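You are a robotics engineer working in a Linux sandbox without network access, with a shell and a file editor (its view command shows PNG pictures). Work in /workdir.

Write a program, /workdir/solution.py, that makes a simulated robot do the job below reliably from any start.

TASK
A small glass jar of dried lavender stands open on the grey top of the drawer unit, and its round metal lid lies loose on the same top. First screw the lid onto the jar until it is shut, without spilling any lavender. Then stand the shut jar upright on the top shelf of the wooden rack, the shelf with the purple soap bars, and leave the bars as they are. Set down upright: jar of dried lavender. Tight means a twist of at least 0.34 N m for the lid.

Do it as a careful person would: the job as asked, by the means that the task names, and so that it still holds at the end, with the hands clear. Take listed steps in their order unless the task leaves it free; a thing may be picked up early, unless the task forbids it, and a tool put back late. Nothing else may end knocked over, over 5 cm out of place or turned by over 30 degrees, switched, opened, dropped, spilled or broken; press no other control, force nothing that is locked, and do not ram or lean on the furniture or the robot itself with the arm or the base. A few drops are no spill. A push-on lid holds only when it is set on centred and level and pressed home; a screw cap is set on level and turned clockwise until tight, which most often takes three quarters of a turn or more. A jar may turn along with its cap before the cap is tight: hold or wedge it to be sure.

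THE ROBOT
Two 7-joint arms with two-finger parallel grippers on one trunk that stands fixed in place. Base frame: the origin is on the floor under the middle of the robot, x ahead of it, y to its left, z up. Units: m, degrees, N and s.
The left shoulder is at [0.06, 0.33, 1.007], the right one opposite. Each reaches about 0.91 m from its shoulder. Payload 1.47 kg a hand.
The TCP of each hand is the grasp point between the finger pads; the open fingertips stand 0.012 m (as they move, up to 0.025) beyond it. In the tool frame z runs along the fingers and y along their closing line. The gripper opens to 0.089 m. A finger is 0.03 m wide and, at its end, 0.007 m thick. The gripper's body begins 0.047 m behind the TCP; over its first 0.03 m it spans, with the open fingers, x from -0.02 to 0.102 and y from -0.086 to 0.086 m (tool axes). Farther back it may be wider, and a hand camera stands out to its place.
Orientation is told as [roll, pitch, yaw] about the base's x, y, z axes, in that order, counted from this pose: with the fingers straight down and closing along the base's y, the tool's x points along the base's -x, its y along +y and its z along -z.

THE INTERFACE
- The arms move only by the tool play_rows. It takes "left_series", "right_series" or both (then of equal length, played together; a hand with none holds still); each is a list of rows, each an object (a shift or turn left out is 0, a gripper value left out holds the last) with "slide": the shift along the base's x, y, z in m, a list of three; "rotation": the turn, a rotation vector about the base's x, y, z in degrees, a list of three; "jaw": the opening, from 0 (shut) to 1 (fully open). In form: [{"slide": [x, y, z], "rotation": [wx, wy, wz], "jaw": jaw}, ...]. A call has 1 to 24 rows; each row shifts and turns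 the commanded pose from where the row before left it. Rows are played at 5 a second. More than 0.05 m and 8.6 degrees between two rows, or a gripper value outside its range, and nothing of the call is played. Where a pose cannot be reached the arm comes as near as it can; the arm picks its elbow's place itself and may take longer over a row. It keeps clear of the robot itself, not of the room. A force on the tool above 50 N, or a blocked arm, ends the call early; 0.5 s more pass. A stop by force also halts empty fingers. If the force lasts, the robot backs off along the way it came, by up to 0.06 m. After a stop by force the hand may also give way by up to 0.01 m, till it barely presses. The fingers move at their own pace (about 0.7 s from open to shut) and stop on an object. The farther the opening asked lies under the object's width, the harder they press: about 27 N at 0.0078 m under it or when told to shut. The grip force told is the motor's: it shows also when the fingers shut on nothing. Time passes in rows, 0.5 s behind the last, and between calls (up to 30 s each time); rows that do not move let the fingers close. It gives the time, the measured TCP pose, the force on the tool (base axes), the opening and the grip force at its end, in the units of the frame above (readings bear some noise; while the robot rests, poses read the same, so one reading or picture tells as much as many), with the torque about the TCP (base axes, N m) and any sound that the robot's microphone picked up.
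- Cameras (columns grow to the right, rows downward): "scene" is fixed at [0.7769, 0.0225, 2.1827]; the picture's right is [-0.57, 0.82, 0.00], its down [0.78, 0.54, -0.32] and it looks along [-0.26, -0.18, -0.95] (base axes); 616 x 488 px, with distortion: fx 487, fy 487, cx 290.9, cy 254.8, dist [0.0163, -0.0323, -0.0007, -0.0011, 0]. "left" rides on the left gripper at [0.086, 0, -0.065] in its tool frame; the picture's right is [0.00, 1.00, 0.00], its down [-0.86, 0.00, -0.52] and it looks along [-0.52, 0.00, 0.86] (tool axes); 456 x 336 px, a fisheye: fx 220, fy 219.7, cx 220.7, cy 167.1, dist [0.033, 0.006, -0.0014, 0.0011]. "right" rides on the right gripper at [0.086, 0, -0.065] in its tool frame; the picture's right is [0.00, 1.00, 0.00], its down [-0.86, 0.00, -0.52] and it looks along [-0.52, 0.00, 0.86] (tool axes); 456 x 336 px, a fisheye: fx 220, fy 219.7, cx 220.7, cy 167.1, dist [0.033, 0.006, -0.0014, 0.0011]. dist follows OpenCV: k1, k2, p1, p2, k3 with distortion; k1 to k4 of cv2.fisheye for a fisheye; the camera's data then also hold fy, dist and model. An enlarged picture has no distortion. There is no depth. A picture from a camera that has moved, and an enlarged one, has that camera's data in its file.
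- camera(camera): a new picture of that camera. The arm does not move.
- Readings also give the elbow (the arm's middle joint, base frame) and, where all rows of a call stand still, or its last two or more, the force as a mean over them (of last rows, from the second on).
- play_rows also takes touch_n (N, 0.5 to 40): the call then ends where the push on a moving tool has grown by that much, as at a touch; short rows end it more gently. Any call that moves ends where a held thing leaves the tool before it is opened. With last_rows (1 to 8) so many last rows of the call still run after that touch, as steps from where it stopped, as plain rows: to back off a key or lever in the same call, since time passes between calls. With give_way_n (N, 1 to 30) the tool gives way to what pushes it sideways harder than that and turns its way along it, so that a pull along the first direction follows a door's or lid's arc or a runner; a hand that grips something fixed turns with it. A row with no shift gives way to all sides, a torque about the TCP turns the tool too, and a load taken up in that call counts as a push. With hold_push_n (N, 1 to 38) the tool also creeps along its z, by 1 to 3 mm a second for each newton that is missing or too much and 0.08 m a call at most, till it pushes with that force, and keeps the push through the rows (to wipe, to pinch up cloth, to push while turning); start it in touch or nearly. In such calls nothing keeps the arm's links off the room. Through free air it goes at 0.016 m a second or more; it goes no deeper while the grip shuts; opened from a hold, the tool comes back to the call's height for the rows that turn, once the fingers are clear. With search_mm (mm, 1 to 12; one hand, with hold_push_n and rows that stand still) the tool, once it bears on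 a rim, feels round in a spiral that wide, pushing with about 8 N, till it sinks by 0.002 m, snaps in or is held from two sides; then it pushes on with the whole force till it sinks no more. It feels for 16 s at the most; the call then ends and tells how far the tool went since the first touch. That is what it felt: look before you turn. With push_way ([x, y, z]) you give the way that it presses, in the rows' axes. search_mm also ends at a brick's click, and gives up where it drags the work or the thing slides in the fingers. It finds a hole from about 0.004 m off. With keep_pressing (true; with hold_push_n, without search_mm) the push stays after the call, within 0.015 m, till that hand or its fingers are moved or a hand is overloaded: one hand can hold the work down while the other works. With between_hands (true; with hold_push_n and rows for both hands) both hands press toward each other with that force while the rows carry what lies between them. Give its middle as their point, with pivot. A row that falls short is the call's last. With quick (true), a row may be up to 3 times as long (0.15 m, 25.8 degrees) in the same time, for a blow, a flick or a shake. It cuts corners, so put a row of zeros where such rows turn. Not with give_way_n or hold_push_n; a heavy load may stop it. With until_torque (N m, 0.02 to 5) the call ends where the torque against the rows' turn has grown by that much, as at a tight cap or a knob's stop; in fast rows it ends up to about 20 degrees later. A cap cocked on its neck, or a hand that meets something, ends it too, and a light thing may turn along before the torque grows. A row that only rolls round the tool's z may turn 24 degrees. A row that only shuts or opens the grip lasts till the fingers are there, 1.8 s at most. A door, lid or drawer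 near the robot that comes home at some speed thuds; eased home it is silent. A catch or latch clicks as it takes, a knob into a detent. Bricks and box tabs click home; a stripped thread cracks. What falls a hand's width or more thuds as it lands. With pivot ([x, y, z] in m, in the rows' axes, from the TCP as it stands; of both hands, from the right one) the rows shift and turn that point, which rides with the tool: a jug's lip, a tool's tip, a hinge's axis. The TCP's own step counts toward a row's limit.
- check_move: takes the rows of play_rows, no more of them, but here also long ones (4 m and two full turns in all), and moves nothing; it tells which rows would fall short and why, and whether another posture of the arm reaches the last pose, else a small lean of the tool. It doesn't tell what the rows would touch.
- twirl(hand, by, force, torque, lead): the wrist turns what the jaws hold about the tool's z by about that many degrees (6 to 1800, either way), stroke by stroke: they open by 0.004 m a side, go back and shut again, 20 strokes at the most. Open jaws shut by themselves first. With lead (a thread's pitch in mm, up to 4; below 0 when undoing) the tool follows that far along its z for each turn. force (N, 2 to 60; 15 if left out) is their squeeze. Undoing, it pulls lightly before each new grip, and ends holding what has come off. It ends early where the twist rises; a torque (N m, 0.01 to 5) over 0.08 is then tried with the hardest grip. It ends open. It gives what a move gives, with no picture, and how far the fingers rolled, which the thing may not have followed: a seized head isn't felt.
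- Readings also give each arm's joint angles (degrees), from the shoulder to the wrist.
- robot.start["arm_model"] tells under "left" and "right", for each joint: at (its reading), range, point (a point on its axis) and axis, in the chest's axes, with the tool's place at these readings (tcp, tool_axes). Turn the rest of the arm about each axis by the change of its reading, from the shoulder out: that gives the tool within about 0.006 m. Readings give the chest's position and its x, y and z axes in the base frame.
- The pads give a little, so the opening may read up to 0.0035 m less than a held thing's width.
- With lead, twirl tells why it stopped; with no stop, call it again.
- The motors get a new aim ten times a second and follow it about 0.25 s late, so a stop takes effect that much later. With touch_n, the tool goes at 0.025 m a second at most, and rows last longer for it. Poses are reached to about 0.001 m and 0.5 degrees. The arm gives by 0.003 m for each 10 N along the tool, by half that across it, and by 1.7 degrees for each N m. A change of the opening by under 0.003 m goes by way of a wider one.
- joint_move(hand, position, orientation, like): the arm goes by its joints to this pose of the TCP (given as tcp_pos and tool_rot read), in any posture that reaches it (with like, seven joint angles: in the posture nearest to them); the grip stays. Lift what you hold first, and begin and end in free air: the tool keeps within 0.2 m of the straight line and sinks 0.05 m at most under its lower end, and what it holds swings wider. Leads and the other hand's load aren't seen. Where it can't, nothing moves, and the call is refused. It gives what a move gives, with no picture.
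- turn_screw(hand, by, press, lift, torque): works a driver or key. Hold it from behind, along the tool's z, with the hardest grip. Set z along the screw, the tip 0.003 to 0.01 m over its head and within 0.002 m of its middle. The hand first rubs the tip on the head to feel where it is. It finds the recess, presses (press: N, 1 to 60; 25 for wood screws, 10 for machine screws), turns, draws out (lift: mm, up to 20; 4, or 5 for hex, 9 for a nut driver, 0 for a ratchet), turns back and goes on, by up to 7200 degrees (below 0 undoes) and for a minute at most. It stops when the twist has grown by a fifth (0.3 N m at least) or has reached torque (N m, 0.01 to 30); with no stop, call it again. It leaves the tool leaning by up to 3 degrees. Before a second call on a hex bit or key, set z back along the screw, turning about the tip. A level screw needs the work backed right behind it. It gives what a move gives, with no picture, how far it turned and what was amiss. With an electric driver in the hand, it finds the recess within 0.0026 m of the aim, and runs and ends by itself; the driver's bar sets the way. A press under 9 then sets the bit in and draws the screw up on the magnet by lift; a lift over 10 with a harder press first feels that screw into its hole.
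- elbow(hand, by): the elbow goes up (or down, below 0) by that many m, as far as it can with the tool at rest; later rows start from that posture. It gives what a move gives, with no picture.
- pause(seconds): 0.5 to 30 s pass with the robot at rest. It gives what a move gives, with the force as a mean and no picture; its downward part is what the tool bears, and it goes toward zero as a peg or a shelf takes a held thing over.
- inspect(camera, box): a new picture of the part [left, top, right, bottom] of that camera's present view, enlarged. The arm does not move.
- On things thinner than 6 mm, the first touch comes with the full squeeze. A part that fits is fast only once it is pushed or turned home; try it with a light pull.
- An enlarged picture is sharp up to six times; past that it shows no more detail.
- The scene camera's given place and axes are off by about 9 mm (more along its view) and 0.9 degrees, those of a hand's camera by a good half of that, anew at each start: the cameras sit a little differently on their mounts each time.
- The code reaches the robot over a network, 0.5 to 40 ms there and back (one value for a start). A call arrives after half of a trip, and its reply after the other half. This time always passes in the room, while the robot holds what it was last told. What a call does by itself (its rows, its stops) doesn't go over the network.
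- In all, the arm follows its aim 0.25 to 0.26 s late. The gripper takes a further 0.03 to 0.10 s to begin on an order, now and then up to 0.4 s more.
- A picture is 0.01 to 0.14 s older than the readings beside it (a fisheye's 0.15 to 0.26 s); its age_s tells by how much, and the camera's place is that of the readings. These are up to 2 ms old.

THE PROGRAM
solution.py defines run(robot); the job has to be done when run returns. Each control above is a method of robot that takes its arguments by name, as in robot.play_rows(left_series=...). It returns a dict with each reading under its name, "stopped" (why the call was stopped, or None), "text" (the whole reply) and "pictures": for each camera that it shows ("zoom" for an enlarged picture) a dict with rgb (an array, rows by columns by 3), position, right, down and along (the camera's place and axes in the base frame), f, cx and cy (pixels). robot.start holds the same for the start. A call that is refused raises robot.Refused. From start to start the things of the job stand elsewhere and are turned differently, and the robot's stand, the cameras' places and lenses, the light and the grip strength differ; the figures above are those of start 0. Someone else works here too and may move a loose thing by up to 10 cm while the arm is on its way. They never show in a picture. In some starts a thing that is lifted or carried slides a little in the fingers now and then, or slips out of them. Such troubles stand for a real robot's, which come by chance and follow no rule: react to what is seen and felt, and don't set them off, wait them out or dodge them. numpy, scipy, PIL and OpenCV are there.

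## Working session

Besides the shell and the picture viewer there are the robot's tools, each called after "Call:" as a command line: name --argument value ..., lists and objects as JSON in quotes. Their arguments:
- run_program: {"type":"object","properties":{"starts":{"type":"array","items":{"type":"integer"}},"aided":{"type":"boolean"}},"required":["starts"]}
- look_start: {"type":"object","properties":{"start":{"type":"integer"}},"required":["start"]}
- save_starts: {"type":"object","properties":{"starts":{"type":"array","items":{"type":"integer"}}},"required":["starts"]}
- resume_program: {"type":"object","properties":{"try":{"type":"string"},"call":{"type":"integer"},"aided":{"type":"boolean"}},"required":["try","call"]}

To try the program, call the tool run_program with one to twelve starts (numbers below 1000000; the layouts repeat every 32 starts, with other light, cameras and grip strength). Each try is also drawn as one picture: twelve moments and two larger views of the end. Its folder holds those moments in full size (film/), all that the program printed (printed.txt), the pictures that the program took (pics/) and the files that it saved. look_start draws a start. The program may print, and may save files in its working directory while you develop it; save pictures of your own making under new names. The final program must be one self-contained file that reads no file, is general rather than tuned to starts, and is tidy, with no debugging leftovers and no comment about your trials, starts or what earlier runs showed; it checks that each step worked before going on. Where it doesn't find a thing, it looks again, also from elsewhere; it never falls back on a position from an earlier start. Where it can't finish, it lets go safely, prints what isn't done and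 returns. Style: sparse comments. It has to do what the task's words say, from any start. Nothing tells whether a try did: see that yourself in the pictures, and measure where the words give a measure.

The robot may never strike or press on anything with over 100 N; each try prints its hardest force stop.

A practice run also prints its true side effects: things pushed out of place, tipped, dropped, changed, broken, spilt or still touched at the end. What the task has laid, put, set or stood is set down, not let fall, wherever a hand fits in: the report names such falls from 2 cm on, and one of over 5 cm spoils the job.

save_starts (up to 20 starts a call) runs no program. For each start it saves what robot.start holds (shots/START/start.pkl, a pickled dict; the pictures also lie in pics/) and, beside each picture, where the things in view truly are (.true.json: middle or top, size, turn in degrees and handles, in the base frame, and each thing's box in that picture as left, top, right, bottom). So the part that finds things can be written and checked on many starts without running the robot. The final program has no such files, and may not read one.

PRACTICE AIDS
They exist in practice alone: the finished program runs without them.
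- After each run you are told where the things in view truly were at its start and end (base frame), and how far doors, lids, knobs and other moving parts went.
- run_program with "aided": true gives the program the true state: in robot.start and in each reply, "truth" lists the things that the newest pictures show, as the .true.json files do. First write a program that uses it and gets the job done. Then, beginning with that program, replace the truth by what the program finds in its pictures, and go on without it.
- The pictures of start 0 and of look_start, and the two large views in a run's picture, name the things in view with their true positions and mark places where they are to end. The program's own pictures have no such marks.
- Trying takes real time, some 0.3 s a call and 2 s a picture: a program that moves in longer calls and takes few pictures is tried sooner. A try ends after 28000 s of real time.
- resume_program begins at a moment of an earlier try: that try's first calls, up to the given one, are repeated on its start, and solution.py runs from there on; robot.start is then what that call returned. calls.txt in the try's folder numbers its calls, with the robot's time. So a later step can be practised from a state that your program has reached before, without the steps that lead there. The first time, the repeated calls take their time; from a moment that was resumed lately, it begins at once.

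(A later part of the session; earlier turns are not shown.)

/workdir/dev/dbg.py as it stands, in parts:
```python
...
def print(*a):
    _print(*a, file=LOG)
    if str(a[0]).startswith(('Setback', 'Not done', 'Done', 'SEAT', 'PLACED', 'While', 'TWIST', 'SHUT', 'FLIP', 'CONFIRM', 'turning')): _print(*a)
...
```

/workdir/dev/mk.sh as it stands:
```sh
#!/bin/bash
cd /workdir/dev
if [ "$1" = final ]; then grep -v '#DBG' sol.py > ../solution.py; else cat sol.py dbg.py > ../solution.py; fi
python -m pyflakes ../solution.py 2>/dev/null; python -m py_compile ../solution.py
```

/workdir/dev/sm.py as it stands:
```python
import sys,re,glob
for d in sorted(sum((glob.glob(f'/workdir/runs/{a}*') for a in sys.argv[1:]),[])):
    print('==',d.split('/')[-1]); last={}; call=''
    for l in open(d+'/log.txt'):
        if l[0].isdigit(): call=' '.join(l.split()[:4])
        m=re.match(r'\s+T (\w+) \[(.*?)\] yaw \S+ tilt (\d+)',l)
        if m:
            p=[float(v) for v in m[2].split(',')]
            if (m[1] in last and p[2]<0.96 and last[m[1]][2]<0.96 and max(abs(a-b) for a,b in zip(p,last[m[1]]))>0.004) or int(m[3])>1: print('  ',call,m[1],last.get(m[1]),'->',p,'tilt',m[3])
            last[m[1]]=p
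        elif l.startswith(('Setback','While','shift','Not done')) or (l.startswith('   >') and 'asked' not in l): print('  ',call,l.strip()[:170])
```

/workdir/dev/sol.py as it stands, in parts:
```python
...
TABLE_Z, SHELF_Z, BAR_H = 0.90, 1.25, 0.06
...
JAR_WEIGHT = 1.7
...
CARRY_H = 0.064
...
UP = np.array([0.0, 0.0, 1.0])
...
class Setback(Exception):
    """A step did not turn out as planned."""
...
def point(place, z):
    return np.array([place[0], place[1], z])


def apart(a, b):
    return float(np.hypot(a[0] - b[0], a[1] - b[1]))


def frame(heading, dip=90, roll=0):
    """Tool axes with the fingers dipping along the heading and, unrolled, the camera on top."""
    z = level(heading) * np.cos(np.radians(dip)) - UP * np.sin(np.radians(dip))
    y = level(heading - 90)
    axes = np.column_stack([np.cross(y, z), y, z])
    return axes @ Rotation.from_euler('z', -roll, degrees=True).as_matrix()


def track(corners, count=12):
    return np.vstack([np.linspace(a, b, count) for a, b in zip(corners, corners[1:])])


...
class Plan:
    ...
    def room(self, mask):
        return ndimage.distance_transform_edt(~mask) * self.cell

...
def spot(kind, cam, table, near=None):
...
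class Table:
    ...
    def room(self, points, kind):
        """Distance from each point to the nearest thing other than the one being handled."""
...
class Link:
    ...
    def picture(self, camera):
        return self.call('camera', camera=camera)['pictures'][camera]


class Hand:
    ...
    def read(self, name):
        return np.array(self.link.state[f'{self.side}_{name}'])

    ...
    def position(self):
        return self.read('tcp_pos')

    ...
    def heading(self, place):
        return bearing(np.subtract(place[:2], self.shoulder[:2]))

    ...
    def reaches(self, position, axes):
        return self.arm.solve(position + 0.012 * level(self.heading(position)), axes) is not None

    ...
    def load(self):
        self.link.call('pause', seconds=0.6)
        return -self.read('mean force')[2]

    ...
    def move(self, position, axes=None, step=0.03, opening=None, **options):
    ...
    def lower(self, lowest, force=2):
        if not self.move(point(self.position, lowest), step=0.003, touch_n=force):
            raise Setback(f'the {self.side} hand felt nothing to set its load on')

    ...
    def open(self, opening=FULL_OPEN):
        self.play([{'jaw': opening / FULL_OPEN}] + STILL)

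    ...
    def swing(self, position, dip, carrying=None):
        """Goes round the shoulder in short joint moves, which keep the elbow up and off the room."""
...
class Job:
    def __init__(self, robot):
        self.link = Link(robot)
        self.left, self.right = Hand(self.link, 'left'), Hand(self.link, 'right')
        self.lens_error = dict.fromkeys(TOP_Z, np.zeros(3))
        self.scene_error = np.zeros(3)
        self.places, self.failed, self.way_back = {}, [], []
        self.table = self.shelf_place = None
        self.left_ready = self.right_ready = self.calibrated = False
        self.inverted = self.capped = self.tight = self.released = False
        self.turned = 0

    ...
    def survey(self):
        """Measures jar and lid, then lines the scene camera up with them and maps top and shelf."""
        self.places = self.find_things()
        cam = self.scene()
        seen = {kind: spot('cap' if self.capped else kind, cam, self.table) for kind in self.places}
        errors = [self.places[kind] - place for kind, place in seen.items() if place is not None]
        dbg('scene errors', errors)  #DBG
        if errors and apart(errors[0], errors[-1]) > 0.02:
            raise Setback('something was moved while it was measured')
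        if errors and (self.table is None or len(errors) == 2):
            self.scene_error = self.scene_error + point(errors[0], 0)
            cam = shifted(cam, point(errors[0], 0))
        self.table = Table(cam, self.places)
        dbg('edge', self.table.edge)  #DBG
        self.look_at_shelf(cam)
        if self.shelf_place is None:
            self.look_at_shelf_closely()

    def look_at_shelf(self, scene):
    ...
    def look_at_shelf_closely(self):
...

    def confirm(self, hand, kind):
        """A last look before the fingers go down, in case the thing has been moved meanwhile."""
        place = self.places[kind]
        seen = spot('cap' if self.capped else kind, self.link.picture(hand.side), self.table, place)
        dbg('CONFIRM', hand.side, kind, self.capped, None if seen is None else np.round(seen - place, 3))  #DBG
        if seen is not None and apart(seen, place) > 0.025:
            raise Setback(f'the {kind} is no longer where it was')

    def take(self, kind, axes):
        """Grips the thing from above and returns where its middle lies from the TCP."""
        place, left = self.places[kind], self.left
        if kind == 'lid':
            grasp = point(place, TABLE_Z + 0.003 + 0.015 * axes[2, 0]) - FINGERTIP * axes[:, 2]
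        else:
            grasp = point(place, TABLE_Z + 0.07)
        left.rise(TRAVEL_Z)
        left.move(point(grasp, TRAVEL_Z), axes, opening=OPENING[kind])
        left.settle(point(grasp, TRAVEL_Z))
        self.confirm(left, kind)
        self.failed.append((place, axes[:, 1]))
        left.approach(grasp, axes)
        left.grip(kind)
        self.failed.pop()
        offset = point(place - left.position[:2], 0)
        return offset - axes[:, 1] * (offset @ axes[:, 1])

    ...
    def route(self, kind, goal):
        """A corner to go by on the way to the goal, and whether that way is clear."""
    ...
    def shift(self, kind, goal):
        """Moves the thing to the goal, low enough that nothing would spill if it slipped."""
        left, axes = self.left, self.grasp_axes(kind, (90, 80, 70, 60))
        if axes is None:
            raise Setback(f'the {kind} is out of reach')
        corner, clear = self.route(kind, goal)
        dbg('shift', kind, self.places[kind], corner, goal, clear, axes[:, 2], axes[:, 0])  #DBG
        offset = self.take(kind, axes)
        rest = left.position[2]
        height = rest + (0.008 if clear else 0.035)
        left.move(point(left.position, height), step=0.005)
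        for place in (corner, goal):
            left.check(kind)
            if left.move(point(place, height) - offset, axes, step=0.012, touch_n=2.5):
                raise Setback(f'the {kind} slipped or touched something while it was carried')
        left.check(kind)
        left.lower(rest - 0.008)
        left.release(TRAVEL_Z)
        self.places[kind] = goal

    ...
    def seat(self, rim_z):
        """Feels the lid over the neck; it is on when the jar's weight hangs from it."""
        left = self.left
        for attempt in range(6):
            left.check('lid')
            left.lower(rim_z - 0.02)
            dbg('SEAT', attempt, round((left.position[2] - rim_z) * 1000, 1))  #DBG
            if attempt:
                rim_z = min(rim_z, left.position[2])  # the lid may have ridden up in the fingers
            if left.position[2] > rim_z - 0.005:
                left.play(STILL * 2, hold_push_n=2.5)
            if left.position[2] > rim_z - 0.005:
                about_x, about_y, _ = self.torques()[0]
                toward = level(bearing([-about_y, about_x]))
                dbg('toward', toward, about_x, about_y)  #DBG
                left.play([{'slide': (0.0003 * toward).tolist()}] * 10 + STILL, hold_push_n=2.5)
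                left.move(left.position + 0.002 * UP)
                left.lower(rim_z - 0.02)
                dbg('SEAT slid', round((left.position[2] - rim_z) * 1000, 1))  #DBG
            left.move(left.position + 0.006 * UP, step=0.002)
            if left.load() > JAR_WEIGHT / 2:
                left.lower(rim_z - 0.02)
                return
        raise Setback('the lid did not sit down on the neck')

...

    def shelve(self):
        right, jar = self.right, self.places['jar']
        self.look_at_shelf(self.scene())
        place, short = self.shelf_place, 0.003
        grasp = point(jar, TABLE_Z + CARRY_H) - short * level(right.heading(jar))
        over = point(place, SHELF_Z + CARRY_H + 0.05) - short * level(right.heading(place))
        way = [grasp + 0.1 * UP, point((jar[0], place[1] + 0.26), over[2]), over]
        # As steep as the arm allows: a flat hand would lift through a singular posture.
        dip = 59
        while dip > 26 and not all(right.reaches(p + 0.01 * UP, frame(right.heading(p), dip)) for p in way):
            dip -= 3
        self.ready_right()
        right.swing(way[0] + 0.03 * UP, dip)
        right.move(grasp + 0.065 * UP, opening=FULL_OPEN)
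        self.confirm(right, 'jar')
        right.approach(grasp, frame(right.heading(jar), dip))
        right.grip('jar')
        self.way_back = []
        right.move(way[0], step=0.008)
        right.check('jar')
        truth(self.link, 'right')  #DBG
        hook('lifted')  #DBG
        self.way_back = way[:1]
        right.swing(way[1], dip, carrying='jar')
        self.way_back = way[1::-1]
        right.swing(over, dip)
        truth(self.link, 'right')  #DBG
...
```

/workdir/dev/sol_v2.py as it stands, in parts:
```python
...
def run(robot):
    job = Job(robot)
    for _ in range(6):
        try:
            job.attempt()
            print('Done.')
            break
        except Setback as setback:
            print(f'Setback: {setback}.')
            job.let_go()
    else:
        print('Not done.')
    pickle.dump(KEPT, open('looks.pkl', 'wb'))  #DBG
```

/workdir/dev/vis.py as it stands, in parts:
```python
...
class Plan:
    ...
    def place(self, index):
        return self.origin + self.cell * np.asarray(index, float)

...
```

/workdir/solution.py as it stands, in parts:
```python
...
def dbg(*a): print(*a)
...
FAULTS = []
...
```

```bash
cd /workdir/dev; python sm.py 037 | cut -c1-170
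```

```text
== 037_start332
   24 p l 26.4 shift jar [0.4464 0.1106] [0.455 0.18 ] [0.455 0.18 ] True [ 0. -0. -1.] [ 0.8695 -0.494   0.    ]
   39 p l 51.0 jar [0.445, 0.111, 0.946] -> [0.455, 0.181, 0.946] tilt 0
   53 p l 65.7 Setback: the lid is no longer where it was.
   86 p l 103.1 Setback: the lid is no longer where it was.
   119 p l 140.7 Setback: the lid is no longer where it was.
   151 p l 177.1 Setback: the lid is no longer where it was.
   184 p l 214.7 Setback: the lid is no longer where it was.
   218 p l 253.6 Setback: the lid is no longer where it was.
   250 p l 290.4 Setback: the lid is no longer where it was.
   282 p l 327.3 Setback: the lid is no longer where it was.
   315 p l 365.3 Setback: the lid is no longer where it was.
   348 p l 403.1 Setback: the lid is no longer where it was.
   381 p l 441.3 Setback: the lid is no longer where it was.
   415 p l 480.0 Setback: the lid is no longer where it was.
   420 p l 487.6 Not done: the lid is not screwed tight, and the jar is not on the top shelf.
== 037_start338
   24 p l 26.4 shift jar [0.4852 0.0784] [0.499 0.09 ] [0.499 0.09 ] True [ 0.  0. -1.] [0.8712 0.491  0.    ]
   39 p l 49.8 jar [0.485, 0.079, 0.946] -> [0.499, 0.09, 0.946] tilt 0
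   58 p l 72.4 Setback: INJECTED lid in hand.
   71 p l 100.1 lid [0.604, 0.03, 0.907] -> [0.625, 0.057, 0.907] tilt 0
   104 p l 140.3 lid [0.625, 0.057, 0.907] -> [0.489, 0.014, 1.026] tilt 2
   109 p l 144.6 lid [0.489, 0.014, 1.026] -> [0.501, 0.09, 1.011] tilt 2
   122 p l 161.2 Setback: INJECTED seated.
   160 p l 219.5 Setback: INJECTED stroke.
   255 p r 360.9 Setback: INJECTED lifted.
   303 j r 429.8 Setback: INJECTED over shelf.
   349 p r 496.9 > stopped in row 10 (right hand): the held thing left the tool; the commanded pose is now the measured one
   349 p r 496.9 Setback: the right hand was stopped: stopped in row 10 (right hand): the held thing left the tool; the commanded pose is now the measured one.
   364 p l 516.4 jar [0.501, 0.093, 0.946] -> [0.523, 0.113, 0.946] tilt 0
   367 p l 519.0 shift jar [0.5228 0.1125] [0.499 0.11 ] [0.499 0.11 ] True [ 0. -0. -1.] [ 0.9052 -0.4251  0.    ]
   381 p l 541.2 jar [0.523, 0.113, 0.946] -> [0.5, 0.11, 0.946] tilt 0
   397 p r 566.2 > heard: crash, thud, thud
   397 p r 566.2 > stopped in row 15 (right hand): the held thing left the tool; the commanded pose is now the measured one
   397 p r 566.2 Setback: the right hand was stopped: stopped in row 15 (right hand): the held thing left the tool; the commanded pose is now the measured one.
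   420 p l 596.2 Setback: the lid was not found.
   439 p l 617.1 Setback: the lid was not found.
   458 p l 639.0 Setback: the lid was not found.
   477 p l 659.8 Setback: the lid was not found.
   496 p l 680.7 Setback: the lid was not found.
   500 p l 686.3 Not done: the lid is tight, but the jar is not seen standing on the top shelf.
== 037_start341
   24 p l 27.2 shift jar [0.5295 0.2267] [0.549 0.23 ] [0.549 0.23 ] True [ 0. -0. -1.] [ 0.9766 -0.2149  0.    ]
   38 p l 48.4 jar [0.529, 0.226, 0.946] -> [0.549, 0.23, 0.946] tilt 0
   45 p l 54.4 shift lid [0.6706 0.0852] [0.652 0.1  ] [0.652 0.1  ] True [ 0.1724 -0.0207 -0.9848] [ 0.9778 -0.1176  0.1736]
   62 p l 80.9 lid [0.67, 0.085, 0.907] -> [0.651, 0.1, 0.907] tilt 0
   73 p l 96.2 Setback: INJECTED lid in hand.
   138 p l 186.6 Setback: INJECTED seated.
   176 p l 243.1 Setback: INJECTED stroke.
   284 p r 398.6 Setback: INJECTED lifted.
   335 j r 469.5 Setback: INJECTED over shelf.
== 037_start357
   28 p l 31.9 shift jar [0.627  0.2317] [0.651 0.22 ] [0.651 0.22 ] True [ 0.  0. -1.] [0.9959 0.0901 0.    ]
   42 p l 54.0 jar [0.626, 0.233, 0.946] -> [0.65, 0.221, 0.946] tilt 0
   48 p l 58.7 shift lid [0.7703 0.064 ] [0.648 0.092] [0.648 0.092] True [ 0.4932  0.0823 -0.866 ] [0.8542 0.1425 0.5   ]
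   64 p l 88.1 lid [0.77, 0.064, 0.907] -> [0.648, 0.093, 0.907] tilt 0
   75 p l 103.1 Setback: INJECTED lid in hand.
   88 p l 130.3 lid [0.648, 0.093, 0.907] -> [0.644, 0.089, 0.907] tilt 0
   97 p l 138.4 shift jar [0.6499 0.2208] [0.649 0.23 ] [0.649 0.23 ] True [ 0. -0. -1.] [ 0.5667 -0.8239  0.    ]
   112 p l 161.7 jar [0.65, 0.221, 0.946] -> [0.65, 0.229, 0.946] tilt 0
   155 p l 217.6 Setback: INJECTED seated.
   165 p l 232.1 jar [0.65, 0.229, 0.946] -> [0.652, 0.233, 0.946] tilt 0
   168 p l 234.9 shift jar [0.6524 0.233 ] [0.649 0.22 ] [0.649 0.22 ] True [ 0. -0. -1.] [ 0.3535 -0.9354  0.    ]
   182 p l 257.0 jar [0.652, 0.233, 0.946] -> [0.65, 0.219, 0.946] tilt 0
   207 p l 295.7 Setback: INJECTED stroke.
   308 p r 442.0 jar [0.651, 0.219, 0.946] -> [0.652, 0.218, 1.045] tilt 2
   308 p r 442.0 lid [0.651, 0.219, 0.989] -> [0.65, 0.217, 1.087] tilt 2
   308 p r 442.0 Setback: INJECTED lifted.
   353 p r 506.8 > stopped in row 15 (right hand): the held thing left the tool; the commanded pose is now the measured one
   353 p r 506.8 Setback: the right hand was stopped: stopped in row 15 (right hand): the held thing left the tool; the commanded pose is now the measured one.
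   369 p l 527.3 jar [0.651, 0.219, 0.946] -> [0.685, 0.238, 0.946] tilt 0
   372 p l 530.3 shift jar [0.685 0.238] [0.649 0.22 ] [0.649 0.22 ] True [ 0. -0. -1.] [ 0.1154 -0.9933  0.    ]
   387 p l 555.3 jar [0.685, 0.238, 0.946] -> [0.649, 0.221, 0.946] tilt 0
   405 p r 582.1 > stopped in row 15 (right hand): the held thing left the tool; the commanded pose is now the measured one
   405 p r 582.1 Setback: the right hand was stopped: stopped in row 15 (right hand): the held thing left the tool; the commanded pose is now the measured one.
   451 j r 643.4 Setback: INJECTED over shelf.
   510 j r 728.6 jar [0.652, 0.224, 1.046] -> [0.759, -0.231, 1.341] tilt 6
   510 j r 728.6 lid [0.652, 0.224, 1.089] -> [0.755, -0.232, 1.383] tilt 6
```

```bash
cd /workdir/dev; cat > t_reach.py <<'E'
import pickle,numpy as np,re
src=''.join(l for l in open('sol.py') if '#DBG' not in l); exec(src)
st=pickle.load(open('/workdir/shots/0/start.pkl','rb'))
class L: state=st
right=Hand(L,'right')
def dipfor(way):
    dip=59
    while dip>26 and not all(right.reaches(p+0.01*UP,frame(right.heading(p),dip)) for p in way): dip-=3
    return dip
for dx in (0,.05,.1,.2):
  for jy in (.09,.16,.24):
    jar=np.array([.453+dx,jy]); place=np.array([.555+dx,-.237]); over=point(place,SHELF_Z+CARRY_H+.05)
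    g=point(jar,TABLE_Z+CARRY_H)
    out=[dipfor([g+.1*UP,point((jar[0],place[1]+.26),over[2]),over])]
    for ix,iy in ((.12,.08),(.12,.12),(.12,.16),(.14,.10),(.14,.14)):
        out.append(dipfor([g+.065*UP,point((.4+dx+ix,iy),g[2]+.1),point((.4+dx+ix,place[1]+.26),over[2]),over]))
    print(dx,jy,out)
E
python t_reach.py
```

```text
0 0.09 [59, 53, 53, 53, 50, 50]
0 0.16 [59, 53, 53, 53, 50, 50]
0 0.24 [59, 53, 53, 53, 50, 50]
0.05 0.09 [53, 47, 47, 47, 44, 44]
0.05 0.16 [53, 47, 47, 47, 44, 44]
0.05 0.24 [53, 47, 47, 47, 44, 44]
0.1 0.09 [50, 41, 41, 41, 38, 38]
0.1 0.16 [50, 41, 41, 41, 38, 38]
0.1 0.24 [50, 41, 41, 41, 38, 38]
0.2 0.09 [35, 26, 26, 26, 26, 26]
0.2 0.16 [35, 26, 26, 26, 26, 26]
0.2 0.24 [35, 26, 26, 26, 26, 26]
```

```bash
cd /workdir/dev; sed -i 's/point((.4+dx+ix,place\[1\]+.26),over\[2\])/point((jar[0],place[1]+.26),over[2])/' t_reach.py; python t_reach.py
```

```text
0 0.09 [59, 59, 59, 59, 59, 59]
0 0.16 [59, 59, 59, 59, 59, 59]
0 0.24 [59, 59, 59, 59, 59, 59]
0.05 0.09 [53, 53, 53, 53, 53, 53]
0.05 0.16 [53, 53, 53, 53, 53, 53]
0.05 0.24 [53, 53, 53, 53, 53, 53]
0.1 0.09 [50, 50, 50, 50, 50, 50]
0.1 0.16 [50, 50, 50, 50, 50, 50]
0.1 0.24 [50, 50, 50, 50, 50, 50]
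0.2 0.09 [35, 35, 35, 35, 35, 35]
0.2 0.16 [35, 35, 35, 35, 35, 35]
0.2 0.24 [35, 35, 35, 35, 35, 35]
```

```bash
cd /workdir/dev; python - <<'E'
s=open('sol.py').read()
def rep(a,b):
    global s
    assert s.count(a)==1,(a,s.count(a))
    s=s.replace(a,b)
a=s.index("    def confirm(self, hand, kind):"); b=s.index("    def take(self, kind, axes):")
s=s[:a]+'''    def confirm_jar(self, hand):
        """A last look before the fingers go down. A place measured anew after a doubt is trusted."""
        place = self.places['jar']
        seen = spot('cap' if self.capped else 'jar', self.link.picture(hand.side), self.table, place)
        dbg('CONFIRM', hand.side, self.capped, None if seen is None else np.round(seen - place, 3))  #DBG
        if seen is not None and apart(seen, place) > 0.025 and all(apart(at, place) > 0.01 for at in self.doubted):
            self.doubted.append(place)
            raise Setback('the jar is no longer where it was')

'''+s[b:]
rep("""        self.confirm(left, kind)
""","""        if kind == 'jar':
            self.confirm_jar(left)
""")
rep("self.confirm(right, 'jar')","self.confirm_jar(right)")
rep("self.places, self.failed, self.way_back = {}, [], []","self.places, self.failed, self.doubted, self.way_back = {}, [], [], []")
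rep("""            if attempt:
                rim_z = min(rim_z, left.position[2])  # the lid may have ridden up in the fingers
""","")
rep("for attempt in range(6):","for _ in range(6):")
rep("dbg('SEAT', attempt,","dbg('SEAT', _,")
rep("""            left.move(left.position + 0.006 * UP, step=0.002)
            if left.load() > JAR_WEIGHT / 2:
                left.lower(rim_z - 0.02)
                return
""","""            reached = left.position
            left.move(reached + 0.006 * UP, step=0.002)
            if left.load() > JAR_WEIGHT / 2:
                left.lower(rim_z - 0.02)
                return
            rim_z = min(rim_z, reached[2])  # the lid may have ridden up in the fingers
""")
rep("""    def shelve(self):
""","""    def lift_place(self):
        \"\"\"A bare place well inside the top, so that the glass is not raised over the edge.\"\"\"
        options = [np.array([self.table.edge + 0.14, y]) for y in (0.10, 0.12, 0.14)]
        return max(options, key=lambda place: self.table.room(track([self.places['jar'], place]), 'jar').mean())

    def shelve(self):
""")
rep("""        way = [grasp + 0.1 * UP, point((jar[0], place[1] + 0.26), over[2]), over]
""","""        entry = grasp + 0.13 * UP
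        way = [point(self.lift_place(), grasp[2] + 0.1), point((jar[0], place[1] + 0.26), over[2]), over]
""")
rep("""not all(right.reaches(p + 0.01 * UP, frame(right.heading(p), dip)) for p in way):""",
    """not all(right.reaches(p + 0.01 * UP, frame(right.heading(p), dip)) for p in [entry, *way]):""")
rep("right.swing(way[0] + 0.03 * UP, dip)","right.swing(entry, dip)")
rep("right.move(way[0], step=0.008)","right.move(way[0], frame(right.heading(way[0]), dip), step=0.012)")
rep("""        corner, clear = self.route(kind, goal)
""","""        if 'moved' in FAULTS: FAULTS.remove('moved'); self.places[kind] = self.places[kind] + (0, -0.04)  #DBG
        corner, clear = self.route(kind, goal)
""")
rep("""        if self.shelf_place is None:
            self.look_at_shelf_closely()
""","""        if 'no shelf' in FAULTS: FAULTS.remove('no shelf'); self.shelf_place = None  #DBG
        if self.shelf_place is None:
            self.look_at_shelf_closely()
""")
open('sol.py','w').write(s)
E
./mk.sh; echo "FAULTS += ['moved','no shelf','lifted','over shelf']" >> ../solution.py
```

```text
(no output)
```

Call:
run_program --starts '[357,332,338,344]' --aided true

```text
start 357: the program ran to its end; ended at 703 s after 479 calls; force stops 0; side effects: none; picture: runs/038_start357/film.png
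truly, at the start (base frame, m): jar of lavender middle [0.626, 0.233, 0.946], turned -91.0 degrees; top shelf of the curing rack top [0.89, -0.325, 1.25], turned -90.0 degrees; lavender soap bar middle [0.702, -0.36, 1.281], turned -95.0 degrees; charcoal swirl soap bar middle [0.706, -0.358, 1.031], turned -91.0 degrees; charcoal swirl soap bar middle [0.7, -0.247, 1.031], turned -92.0 degrees
truly, at the end (base frame, m): jar of lavender middle [0.759, -0.232, 1.296], turned -129.0 degrees; top shelf of the curing rack top [0.89, -0.325, 1.25], turned -90.0 degrees; lid middle [0.759, -0.232, 1.339], turned 58.0 degrees; lavender soap bar middle [0.702, -0.36, 1.281], turned -95.0 degrees; lavender soap bar middle [0.773, -0.361, 1.281], turned -90.0 degrees; lavender soap bar middle [0.847, -0.254, 1.281], turned -95.0 degrees; lavender soap bar middle [0.926, -0.253, 1.281], turned -93.0 degrees; lavender soap bar middle [0.93, -0.36, 1.281], turned -90.0 degrees; lavender soap bar middle [0.995, -0.25, 1.281], turned -88.0 degrees; charcoal swirl soap bar middle [0.7, -0.247, 1.031], turned -92.0 degrees; lavender soap bar middle [1.01, -0.36, 1.28], turned -90.0 degrees; charcoal swirl soap bar middle [0.772, -0.247, 1.031], turned -84.0 degrees; charcoal swirl soap bar middle [0.706, -0.358, 1.031], turned -91.0 degrees; charcoal swirl soap bar middle [0.78, -0.36, 1.031], turned -85.0 degrees; charcoal swirl soap bar middle [0.849, -0.254, 1.031], turned -87.0 degrees; charcoal swirl soap bar middle [0.93, -0.245, 1.031], turned -90.0 degrees
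truly, parts that move: top base unit drawer slides from 0 (shut) to 475 (open) mm: 0 at the start, 0 to 0 on the way, 0 at the end; second base unit drawer slides from 0 (shut) to 475 (open) mm: 0 at the start, 0 to 0 on the way, 0 at the end
Setback: no free place was seen on the top shelf.
CONFIRM left False [0.017 0.034]
Setback: the jar is no longer where it was.
CONFIRM left False [ 0.016 -0.   ]
Setback: the jar slipped or touched something while it was carried.
SEAT 0 -18.9
Setback: the left hand felt nothing to set its load on.
TWIST 0.52 249
SHUT 3.3
CONFIRM right True [-0.004 -0.002]
Setback: the right hand has no good hold of the jar.
CONFIRM left True None
Setback: the jar slipped or touched something while it was carried.
CONFIRM right True [-0.002 -0.002]
Setback: INJECTED lifted.
CONFIRM left True [0.128 0.09 ]
Setback: the jar is no longer where it was.
CONFIRM left True [0.128 0.09 ]
CONFIRM right True [-0.002 -0.002]
Setback: INJECTED over shelf.
CONFIRM left True None
CONFIRM right True [-0.002 -0.002]
PLACED -0.0003 35
Done: the lid is tight and the jar stands on the top shelf.

start 332: the program ran to its end; ended at 489 s after 346 calls; force stops 0; side effects: none; picture: runs/038_start332/film.png
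truly, at the start (base frame, m): jar of lavender middle [0.445, 0.111, 0.946], turned -39.0 degrees; top shelf of the curing rack top [0.69, -0.325, 1.25], turned -90.0 degrees; lavender soap bar middle [0.502, -0.36, 1.281], turned -95.0 degrees; lavender soap bar middle [0.573, -0.361, 1.281], turned -90.0 degrees; charcoal swirl soap bar middle [0.506, -0.358, 1.031], turned -91.0 degrees; charcoal swirl soap bar middle [0.5, -0.247, 1.031], turned -92.0 degrees; charcoal swirl soap bar middle [0.58, -0.36, 1.031], turned -85.0 degrees; charcoal swirl soap bar middle [0.572, -0.247, 1.031], turned -84.0 degrees; lavender soap bar middle [0.647, -0.254, 1.281], turned -95.0 degrees; round charcoal soap middle [0.49, 0.364, 0.912], turned -90.0 degrees; round charcoal soap middle [0.49, 0.28, 0.912], turned -20.0 degrees; charcoal swirl soap bar middle [0.649, -0.254, 1.031], turned -87.0 degrees; round charcoal soap middle [0.57, 0.356, 0.912], turned 50.0 degrees; round charcoal soap middle [0.57, 0.272, 0.912], turned 120.0 degrees; lavender soap bar middle [0.73, -0.36, 1.281], turned -90.0 degrees; lavender soap bar middle [0.726, -0.253, 1.281], turned -93.0 degrees
truly, at the end (base frame, m): jar of lavender middle [0.553, -0.233, 1.296], turned -101.0 degrees; top shelf of the curing rack top [0.69, -0.325, 1.25], turned -90.0 degrees; lid middle [0.553, -0.233, 1.339], turned -59.0 degrees; lavender soap bar middle [0.502, -0.36, 1.281], turned -95.0 degrees; lavender soap bar middle [0.573, -0.361, 1.281], turned -90.0 degrees; lavender soap bar middle [0.647, -0.254, 1.281], turned -95.0 degrees; lavender soap bar middle [0.726, -0.253, 1.281], turned -93.0 degrees; lavender soap bar middle [0.73, -0.36, 1.281], turned -90.0 degrees; round charcoal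 soap middle [0.49, 0.364, 0.912], turned -90.0 degrees; round charcoal soap middle [0.49, 0.28, 0.912], turned -20.0 degrees; lavender soap bar middle [0.795, -0.25, 1.281], turned -88.0 degrees; charcoal swirl soap bar middle [0.5, -0.247, 1.031], turned -92.0 degrees; lavender soap bar middle [0.81, -0.36, 1.28], turned -90.0 degrees; charcoal swirl soap bar middle [0.572, -0.247, 1.031], turned -84.0 degrees; round charcoal soap middle [0.57, 0.356, 0.912], turned 50.0 degrees; round charcoal soap middle [0.57, 0.272, 0.912], turned 120.0 degrees
truly, parts that move: top base unit drawer slides from 0 (shut) to 475 (open) mm: 0 at the start, 0 to 0 on the way, 0 at the end; second base unit drawer slides from 0 (shut) to 475 (open) mm: 0 at the start, 0 to 0 on the way, 0 at the end
Setback: no free place was seen on the top shelf.
CONFIRM left False [0.015 0.032]
Setback: the jar is no longer where it was.
CONFIRM left False [ 0.006 -0.003]
SEAT 0 -0.9
SEAT slid -8.9
TWIST 0.54 249
SHUT 1.3
CONFIRM right True [-0.006 -0.004]
Setback: INJECTED lifted.
CONFIRM left True [-0.006 -0.002]
CONFIRM right True [-0.006 -0.004]
Setback: INJECTED over shelf.
CONFIRM left True [-0.006 -0.002]
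CONFIRM right True [-0.006 -0.004]
PLACED 0.0001 59
Done: the lid is tight and the jar stands on the top shelf.

start 338: the program ran to its end; ended at 830 s after 587 calls; force stops 0; side effects: none; picture: runs/038_start338/film.png
truly, at the start (base frame, m): jar of lavender middle [0.485, 0.079, 0.946], turned 7.0 degrees; top shelf of the curing rack top [0.74, -0.325, 1.25], turned -90.0 degrees; lavender soap bar middle [0.552, -0.36, 1.281], turned -95.0 degrees; lavender soap bar middle [0.623, -0.361, 1.281], turned -90.0 degrees; charcoal swirl soap bar middle [0.556, -0.358, 1.031], turned -91.0 degrees; charcoal swirl soap bar middle [0.55, -0.247, 1.031], turned -92.0 degrees; charcoal swirl soap bar middle [0.63, -0.36, 1.031], turned -85.0 degrees; charcoal swirl soap bar middle [0.622, -0.247, 1.031], turned -84.0 degrees; round charcoal soap middle [0.524, 0.306, 0.912], turned -20.0 degrees; round charcoal soap middle [0.524, 0.39, 0.912], turned -90.0 degrees; lavender soap bar middle [0.697, -0.254, 1.281], turned -95.0 degrees; round charcoal soap middle [0.604, 0.298, 0.912], turned 120.0 degrees; round charcoal soap middle [0.604, 0.382, 0.912], turned 50.0 degrees; charcoal swirl soap bar middle [0.699, -0.254, 1.031], turned -87.0 degrees
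truly, at the end (base frame, m): jar of lavender middle [0.61, -0.231, 1.296], turned -68.0 degrees; top shelf of the curing rack top [0.74, -0.325, 1.25], turned -90.0 degrees; lid middle [0.61, -0.231, 1.339], turned -13.0 degrees; lavender soap bar middle [0.552, -0.36, 1.281], turned -95.0 degrees; lavender soap bar middle [0.623, -0.361, 1.281], turned -90.0 degrees; lavender soap bar middle [0.697, -0.254, 1.281], turned -95.0 degrees; lavender soap bar middle [0.776, -0.253, 1.281], turned -93.0 degrees; lavender soap bar middle [0.78, -0.36, 1.281], turned -90.0 degrees; lavender soap bar middle [0.845, -0.25, 1.281], turned -88.0 degrees; round charcoal soap middle [0.524, 0.306, 0.912], turned -20.0 degrees; round charcoal soap middle [0.524, 0.39, 0.912], turned -90.0 degrees; charcoal swirl soap bar middle [0.55, -0.247, 1.031], turned -92.0 degrees; lavender soap bar middle [0.86, -0.36, 1.28], turned -90.0 degrees; charcoal swirl soap bar middle [0.622, -0.247, 1.031], turned -84.0 degrees; charcoal swirl soap bar middle [0.556, -0.358, 1.031], turned -91.0 degrees; charcoal swirl soap bar middle [0.63, -0.36, 1.031], turned -85.0 degrees
truly, parts that move: top base unit drawer slides from 0 (shut) to 475 (open) mm: 0 at the start, 0 to 0 on the way, 0 at the end; second base unit drawer slides from 0 (shut) to 475 (open) mm: 0 at the start, 0 to 0 on the way, 0 at the end
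Setback: no free place was seen on the top shelf.
CONFIRM left False [0.003 0.042]
Setback: the jar is no longer where it was.
CONFIRM left False [0.008 0.009]
SEAT 0 -12.7
TWIST 0.49 249
SHUT 0.0
CONFIRM right True [0.006 0.004]
Setback: the right hand was stopped: stopped in row 12 (right hand): the held thing left the tool; the commanded pose is now the measured one.
CONFIRM left True [ 0.006 -0.004]
Setback: the jar slipped or touched something while it was carried.
CONFIRM left True [ 0.006 -0.006]
CONFIRM right True [0.008 0.006]
Setback: INJECTED lifted.
CONFIRM left True [ 0.006 -0.002]
CONFIRM right True [0.006 0.006]
Setback: the right hand was stopped: stopped in row 14 (right hand): the held thing left the tool; the commanded pose is now the measured one.
CONFIRM left True [ 0.004 -0.004]
CONFIRM right True [0.006 0.006]
Setback: the right hand was stopped: stopped in row 14 (right hand): the held thing left the tool; the commanded pose is now the measured one.
CONFIRM left True [ 0.004 -0.004]
Setback: the jar slipped or touched something while it was carried.
CONFIRM right True [0.006 0.006]
Setback: the right hand was stopped: stopped in row 12 (right hand): the held thing left the tool; the commanded pose is now the measured one.
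CONFIRM left True [ 0.004 -0.006]
CONFIRM right True [0.008 0.006]
Setback: INJECTED over shelf.
CONFIRM left True [ 0.012 -0.16 ]
Setback: the jar is no longer where it was.
CONFIRM left True [ 0.016 -0.158]
CONFIRM right True [0.006 0.006]
PLACED 0.0002 53
Done: the lid is tight and the jar stands on the top shelf.

start 344: the program ran to its end; ended at 837 s after 574 calls; force stops 0; side effects: none; picture: runs/038_start344/film.png
truly, at the start (base frame, m): jar of lavender middle [0.494, 0.139, 0.946], turned -156.0 degrees; top shelf of the curing rack top [0.69, -0.325, 1.25], turned -90.0 degrees; lavender soap bar middle [0.502, -0.36, 1.281], turned -95.0 degrees; lavender soap bar middle [0.573, -0.361, 1.281], turned -90.0 degrees; charcoal swirl soap bar middle [0.506, -0.358, 1.031], turned -91.0 degrees; charcoal swirl soap bar middle [0.5, -0.247, 1.031], turned -92.0 degrees; charcoal swirl soap bar middle [0.58, -0.36, 1.031], turned -85.0 degrees; charcoal swirl soap bar middle [0.572, -0.247, 1.031], turned -84.0 degrees; lavender soap bar middle [0.647, -0.254, 1.281], turned -95.0 degrees; round charcoal soap middle [0.524, 0.306, 0.912], turned -20.0 degrees; round charcoal soap middle [0.524, 0.39, 0.912], turned -90.0 degrees; charcoal swirl soap bar middle [0.649, -0.254, 1.031], turned -87.0 degrees; lavender soap bar middle [0.73, -0.36, 1.281], turned -90.0 degrees; lavender soap bar middle [0.726, -0.253, 1.281], turned -93.0 degrees; round charcoal soap middle [0.604, 0.298, 0.912], turned 120.0 degrees; round charcoal soap middle [0.604, 0.382, 0.912], turned 50.0 degrees
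truly, at the end (base frame, m): jar of lavender middle [0.546, -0.226, 1.296], turned 111.0 degrees; top shelf of the curing rack top [0.69, -0.325, 1.25], turned -90.0 degrees; lid middle [0.546, -0.226, 1.339], turned 47.0 degrees; lavender soap bar middle [0.502, -0.36, 1.281], turned -95.0 degrees; lavender soap bar middle [0.573, -0.361, 1.281], turned -90.0 degrees; lavender soap bar middle [0.647, -0.254, 1.281], turned -95.0 degrees; lavender soap bar middle [0.726, -0.253, 1.281], turned -93.0 degrees; lavender soap bar middle [0.73, -0.36, 1.281], turned -90.0 degrees; lavender soap bar middle [0.795, -0.25, 1.281], turned -88.0 degrees; round charcoal soap middle [0.524, 0.306, 0.912], turned -20.0 degrees; round charcoal soap middle [0.524, 0.39, 0.912], turned -90.0 degrees; charcoal swirl soap bar middle [0.5, -0.247, 1.031], turned -92.0 degrees; charcoal swirl soap bar middle [0.572, -0.247, 1.031], turned -84.0 degrees; lavender soap bar middle [0.81, -0.36, 1.28], turned -90.0 degrees; charcoal swirl soap bar middle [0.506, -0.358, 1.031], turned -91.0 degrees; round charcoal soap middle [0.604, 0.298, 0.912], turned 120.0 degrees
truly, parts that move: top base unit drawer slides from 0 (shut) to 475 (open) mm: 0 at the start, 0 to 0 on the way, 0 at the end; second base unit drawer slides from 0 (shut) to 475 (open) mm: 0 at the start, 0 to 0 on the way, 0 at the end
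Setback: no free place was seen on the top shelf.
CONFIRM left False [0.016 0.029]
Setback: the jar is no longer where it was.
CONFIRM left False [ 0.015 -0.005]
Setback: the left hand felt nothing to set its load on.
SEAT 0 -0.4
SEAT slid -0.7
SEAT 1 -0.5
SEAT slid -8.1
TWIST 0.5 249
SHUT 4.5
CONFIRM right True [0.008 0.004]
Setback: INJECTED lifted.
CONFIRM left True [ 0.008 -0.006]
CONFIRM right True [0.008 0.004]
Setback: INJECTED over shelf.
CONFIRM left True [ 0.01  -0.006]
Setback: the jar slipped or touched something while it was carried.
CONFIRM left True [ 0.008 -0.006]
CONFIRM right True [0.008 0.004]
Setback: the right hand has no good hold of the jar.
CONFIRM left True [ 0.008 -0.006]
Setback: the jar slipped or touched something while it was carried.
CONFIRM left True [ 0.006 -0.004]
CONFIRM right True [0.008 0.004]
Setback: the right hand has no good hold of the jar.
CONFIRM left True [-0.008  0.156]
Setback: the jar is no longer where it was.
CONFIRM left True [ 0.008 -0.006]
CONFIRM right True [0.01  0.002]
PLACED 0.0006 59
Done: the lid is tight and the jar stands on the top shelf.
```

```bash
cd /workdir/dev; python sm.py 038 | cut -c1-150; grep -H "shelf place" ../runs/038*/log.txt | cut -c9- | uniq | head -30
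```

```text
== 038_start332
   45 p r 58.0 Setback: no free place was seen on the top shelf.
   60 p l 73.7 shift jar [0.4465 0.0711] [0.453 0.18 ] [0.453 0.18 ] True [ 0. -0. -1.] [ 0.8701 -0.4929  0.    ]
   63 p l 78.6 Setback: the jar is no longer where it was.
   81 p l 98.9 shift jar [0.4467 0.1106] [0.453 0.18 ] [0.453 0.18 ] True [ 0. -0. -1.] [ 0.8697 -0.4936  0.    ]
   95 p l 122.4 jar [0.445, 0.111, 0.946] -> [0.452, 0.18, 0.946] tilt 0
   209 p r 284.1 Setback: INJECTED lifted.
   231 p l 317.4 shift jar [0.5423 0.1021] [0.453 0.18 ] [0.453 0.18 ] True [ 0. -0. -1.] [ 0.9041 -0.4274  0.    ]
   246 p l 344.5 jar [0.542, 0.102, 0.946] -> [0.454, 0.18, 0.946] tilt 0
   270 j r 375.7 Setback: INJECTED over shelf.
   300 p l 418.4 shift jar [0.5423 0.1021] [0.453 0.18 ] [0.453 0.18 ] True [ 0. -0. -1.] [ 0.9041 -0.4274  0.    ]
   315 p l 445.2 jar [0.541, 0.102, 0.946] -> [0.453, 0.18, 0.946] tilt 0
== 038_start338
   45 p r 58.2 Setback: no free place was seen on the top shelf.
   61 p l 75.2 shift jar [0.4857 0.0387] [0.503 0.09 ] [0.503 0.09 ] True [ 0.  0. -1.] [0.8707 0.4918 0.    ]
   63 p l 79.4 Setback: the jar is no longer where it was.
   82 p l 101.1 shift jar [0.4855 0.0784] [0.499 0.09 ] [0.499 0.09 ] True [ 0.  0. -1.] [0.8711 0.4911 0.    ]
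   97 p l 125.1 jar [0.485, 0.079, 0.946] -> [0.5, 0.09, 0.946] tilt 0
   202 p r 273.2 > stopped in row 12 (right hand): the held thing left the tool; the commanded pose is now the measured one
   202 p r 273.2 Setback: the right hand was stopped: stopped in row 12 (right hand): the held thing left the tool; the commanded pose is now the meas
   217 p l 293.1 jar [0.501, 0.089, 0.946] -> [0.547, 0.103, 0.946] tilt 0
   220 p l 295.9 shift jar [0.5469 0.103 ] [0.499 0.1  ] [0.499 0.1  ] True [ 0. -0. -1.] [ 0.9064 -0.4223  0.    ]
   229 p l 310.6 Setback: the jar slipped or touched something while it was carried.
   241 p l 325.3 jar [0.547, 0.103, 0.946] -> [0.539, 0.103, 0.946] tilt 0
   244 p l 328.2 shift jar [0.539  0.1029] [0.499 0.1  ] [0.499 0.1  ] True [ 0. -0. -1.] [ 0.9037 -0.4282  0.    ]
   257 p l 349.9 jar [0.539, 0.103, 0.946] -> [0.498, 0.099, 0.946] tilt 0
   272 p r 372.8 Setback: INJECTED lifted.
   295 p l 406.8 shift jar [0.587  0.1214] [0.499 0.12 ] [0.499 0.12 ] True [ 0. -0. -1.] [ 0.9299 -0.3678  0.    ]
   310 p l 432.9 jar [0.587, 0.121, 0.946] -> [0.5, 0.12, 0.946] tilt 0
   326 p r 457.3 > stopped in row 14 (right hand): the held thing left the tool; the commanded pose is now the measured one
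   326 p r 457.3 Setback: the right hand was stopped: stopped in row 14 (right hand): the held thing left the tool; the commanded pose is now the meas
   341 p l 477.0 jar [0.5, 0.12, 0.946] -> [0.564, 0.099, 0.946] tilt 0
   344 p l 479.9 shift jar [0.5638 0.0997] [0.499 0.1  ] [0.499 0.1  ] True [ 0. -0. -1.] [ 0.9096 -0.4155  0.    ]
   359 p l 504.9 jar [0.564, 0.099, 0.946] -> [0.5, 0.099, 0.946] tilt 0
   376 p r 530.3 > stopped in row 14 (right hand): the held thing left the tool; the commanded pose is now the measured one
   376 p r 530.3 Setback: the right hand was stopped: stopped in row 14 (right hand): the held thing left the tool; the commanded pose is now the meas
   391 p l 550.4 jar [0.5, 0.099, 0.946] -> [0.575, 0.128, 0.946] tilt 0
   394 p l 553.2 shift jar [0.5751 0.128 ] [0.499 0.13 ] [0.499 0.13 ] True [ 0. -0. -1.] [ 0.9311 -0.3648  0.    ]
   404 p l 571.3 Setback: the jar slipped or touched something while it was carried.
   415 p l 584.8 jar [0.575, 0.128, 0.946] -> [0.5, 0.129, 0.946] tilt 0
   437 p r 615.2 > stopped in row 12 (right hand): the held thing left the tool; the commanded pose is now the measured one
   437 p r 615.2 Setback: the right hand was stopped: stopped in row 12 (right hand): the held thing left the tool; the commanded pose is now the meas
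   451 p l 634.2 jar [0.5, 0.129, 0.946] -> [0.55, 0.113, 0.946] tilt 0
   454 p l 637.0 shift jar [0.5494 0.113 ] [0.499 0.11 ] [0.499 0.11 ] True [ 0. -0. -1.] [ 0.9143 -0.4051  0.    ]
   468 p l 660.3 jar [0.55, 0.113, 0.946] -> [0.5, 0.109, 0.946] tilt 0
   493 j r 696.0 jar [0.587, 0.103, 1.046] -> [0.606, -0.236, 1.335] tilt 7
   493 j r 696.0 lid [0.587, 0.103, 1.089] -> [0.601, -0.237, 1.378] tilt 7
   493 j r 696.0 Setback: INJECTED over shelf.
   524 p l 739.6 shift jar [0.5907 0.1032] [0.499 0.1  ] [0.499 0.1  ] True [ 0. -0. -1.] [ 0.9196 -0.3927  0.    ]
   527 p l 744.8 Setback: the jar is no longer where it was.
   541 p l 759.9 shift jar [0.5906 0.1027] [0.499 0.1  ] [0.499 0.1  ] True [ 0. -0. -1.] [ 0.9193 -0.3935  0.    ]
   556 p l 786.4 jar [0.591, 0.103, 0.946] -> [0.498, 0.099, 0.946] tilt 0
== 038_start344
   45 p r 60.0 Setback: no free place was seen on the top shelf.
   61 p l 77.3 shift jar [0.494  0.0991] [0.453 0.23 ] [0.453 0.23 ] True [ 0. -0. -1.] [ 0.9883 -0.1523  0.    ]
   65 p l 83.4 Setback: the jar is no longer where it was.
   84 p l 105.2 shift jar [0.4941 0.1393] [0.455 0.23 ] [0.455 0.23 ] True [ 0. -0. -1.] [ 0.9884 -0.1519  0.    ]
   98 p l 130.2 jar [0.494, 0.139, 0.946] -> [0.455, 0.23, 0.946] tilt 0
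   124 p l 164.1 Setback: the left hand felt nothing to set its load on.
   276 p r 385.2 Setback: INJECTED lifted.
   298 p l 418.6 shift jar [0.5403 0.1022] [0.453 0.23 ] [0.453 0.23 ] True [ 0. -0. -1.] [ 0.9034 -0.4288  0.    ]
   311 p l 444.7 jar [0.541, 0.101, 0.946] -> [0.455, 0.23, 0.946] tilt 0
   334 j r 477.5 jar [0.542, 0.102, 1.047] -> [0.546, -0.226, 1.34] tilt 3
   334 j r 477.5 lid [0.541, 0.102, 1.09] -> [0.544, -0.227, 1.383] tilt 3
   334 j r 477.5 Setback: INJECTED over shelf.
   363 p l 518.4 shift jar [0.5515 0.1165] [0.453 0.23 ] [0.453 0.23 ] True [ 0. -0. -1.] [ 0.9171 -0.3987  0.    ]
   371 p l 532.0 Setback: the jar slipped or touched something while it was carried.
   383 p l 546.7 jar [0.552, 0.116, 0.946] -> [0.539, 0.122, 0.946] tilt 0
   386 p l 549.4 shift jar [0.5396 0.123 ] [0.453 0.23 ] [0.453 0.23 ] True [ 0. -0. -1.] [ 0.918  -0.3965  0.    ]
   400 p l 576.0 jar [0.539, 0.122, 0.946] -> [0.453, 0.23, 0.946] tilt 0
   416 p r 600.2 Setback: the right hand has no good hold of the jar.
   433 p l 627.2 jar [0.453, 0.23, 0.946] -> [0.546, 0.107, 0.946] tilt 0
   436 p l 630.1 shift jar [0.5449 0.1077] [0.453 0.23 ] [0.453 0.23 ] True [ 0. -0. -1.] [ 0.9089 -0.417   0.    ]
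   445 p l 645.2 Setback: the jar slipped or touched something while it was carried.
   461 p l 663.3 jar [0.546, 0.107, 0.946] -> [0.528, 0.133, 0.946] tilt 0
   464 p l 666.0 shift jar [0.5271 0.1337] [0.453 0.23 ] [0.453 0.23 ] True [ 0. -0. -1.] [ 0.9218 -0.3877  0.    ]
   478 p l 692.1 jar [0.528, 0.133, 0.946] -> [0.454, 0.23, 0.946] tilt 0
   493 p r 715.1 Setback: the right hand has no good hold of the jar.
   510 p l 741.6 jar [0.454, 0.23, 0.946] -> [0.542, 0.103, 0.946] tilt 0
   513 p l 744.5 shift jar [0.5409 0.1039] [0.453 0.23 ] [0.453 0.23 ] True [ 0. -0. -1.] [ 0.9049 -0.4257  0.    ]
   516 p l 749.4 Setback: the jar is no longer where it was.
   530 p l 763.8 shift jar [0.541  0.1038] [0.453 0.23 ] [0.453 0.23 ] True [ 0. -0. -1.] [ 0.9048 -0.4258  0.    ]
   544 p l 792.0 jar [0.542, 0.103, 0.946] -> [0.455, 0.23, 0.946] tilt 0
== 038_start357
   51 p r 66.8 Setback: no free place was seen on the top shelf.
   67 p l 84.7 shift jar [0.6273 0.1919] [0.649 0.21 ] [0.649 0.21 ] True [ 0.  0. -1.] [0.9959 0.0905 0.    ]
   69 p l 88.8 Setback: the jar is no longer where it was.
   88 p l 111.4 shift jar [0.6267 0.2317] [0.649 0.22 ] [0.649 0.22 ] True [ 0.  0. -1.] [0.9959 0.09   0.    ]
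   95 p l 123.7 Setback: the jar slipped or touched something while it was carried.
   104 p l 138.8 jar [0.626, 0.233, 0.946] -> [0.641, 0.224, 0.946] tilt 0
   122 p l 156.5 shift lid [0.7702 0.0642] [0.65  0.096] [0.65  0.096] True [ 0.4932  0.0824 -0.866 ] [0.8542 0.1427 0.5   ]
   134 p l 182.9 lid [0.77, 0.064, 0.907] -> [0.65, 0.097, 0.907] tilt 0
   155 p l 214.3 Setback: the left hand felt nothing to set its load on.
   259 p r 365.8 Setback: the right hand has no good hold of the jar.
   278 p l 396.1 jar [0.642, 0.224, 0.946] -> [0.739, 0.123, 0.946] tilt 0
   281 p l 399.5 shift jar [0.7386 0.1226] [0.649 0.13 ] [0.649 0.13 ] True [ 0.3271 -0.1    -0.9397] [ 0.8987 -0.2746  0.342 ]
   288 p l 415.2 Setback: the jar slipped or touched something while it was carried.
   299 p l 429.6 jar [0.739, 0.123, 0.946] -> [0.655, 0.131, 0.946] tilt 0
   322 p r 464.2 Setback: INJECTED lifted.
   346 p l 500.6 shift jar [0.7376 0.1423] [0.649 0.14 ] [0.649 0.14 ] True [ 0.3296 -0.0913 -0.9397] [ 0.9056 -0.2508  0.342 ]
   349 p l 506.6 Setback: the jar is no longer where it was.
   363 p l 522.8 shift jar [0.7377 0.1423] [0.649 0.14 ] [0.649 0.14 ] True [ 0.3296 -0.0913 -0.9397] [ 0.9056 -0.2508  0.342 ]
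   377 p l 548.5 jar [0.738, 0.142, 0.946] -> [0.65, 0.139, 0.946] tilt 0
   401 j r 582.7 Setback: INJECTED over shelf.
   432 p l 629.0 shift jar [0.7384 0.1432] [0.649 0.14 ] [0.649 0.14 ] True [ 0.3298 -0.0908 -0.9397] [ 0.906  -0.2494  0.342 ]
   447 p l 655.6 jar [0.738, 0.143, 0.946] -> [0.649, 0.141, 0.946] tilt 0
038_start332/log.txt:shelf place [ 0.553 -0.236]
038_start332/log.txt:shelf place close None
038_start332/log.txt:shelf place [ 0.553 -0.233]
038_start332/log.txt:shelf place [ 0.553 -0.236]
038_start332/log.txt:shelf place [ 0.553 -0.233]
038_start332/log.txt:shelf place [ 0.553 -0.236]
038_start332/log.txt:shelf place [ 0.553 -0.233]
038_start338/log.txt:shelf place [ 0.607 -0.236]
038_start338/log.txt:shelf place close None
038_start338/log.txt:shelf place [ 0.61  -0.236]
038_start338/log.txt:shelf place [ 0.607 -0.236]
038_start338/log.txt:shelf place [ 0.61  -0.233]
038_start338/log.txt:shelf place [ 0.607 -0.236]
038_start338/log.txt:shelf place [ 0.61  -0.233]
038_start344/log.txt:shelf place [ 0.547 -0.227]
038_start344/log.txt:shelf place close None
038_start344/log.txt:shelf place [ 0.547 -0.227]
038_start344/log.txt:shelf place [ 0.55  -0.224]
038_start344/log.txt:shelf place [ 0.547 -0.227]
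038_start357/log.txt:shelf place [ 0.763 -0.233]
038_start357/log.txt:shelf place close None
038_start357/log.txt:shelf place [ 0.76  -0.236]
038_start357/log.txt:shelf place [ 0.76  -0.233]
```

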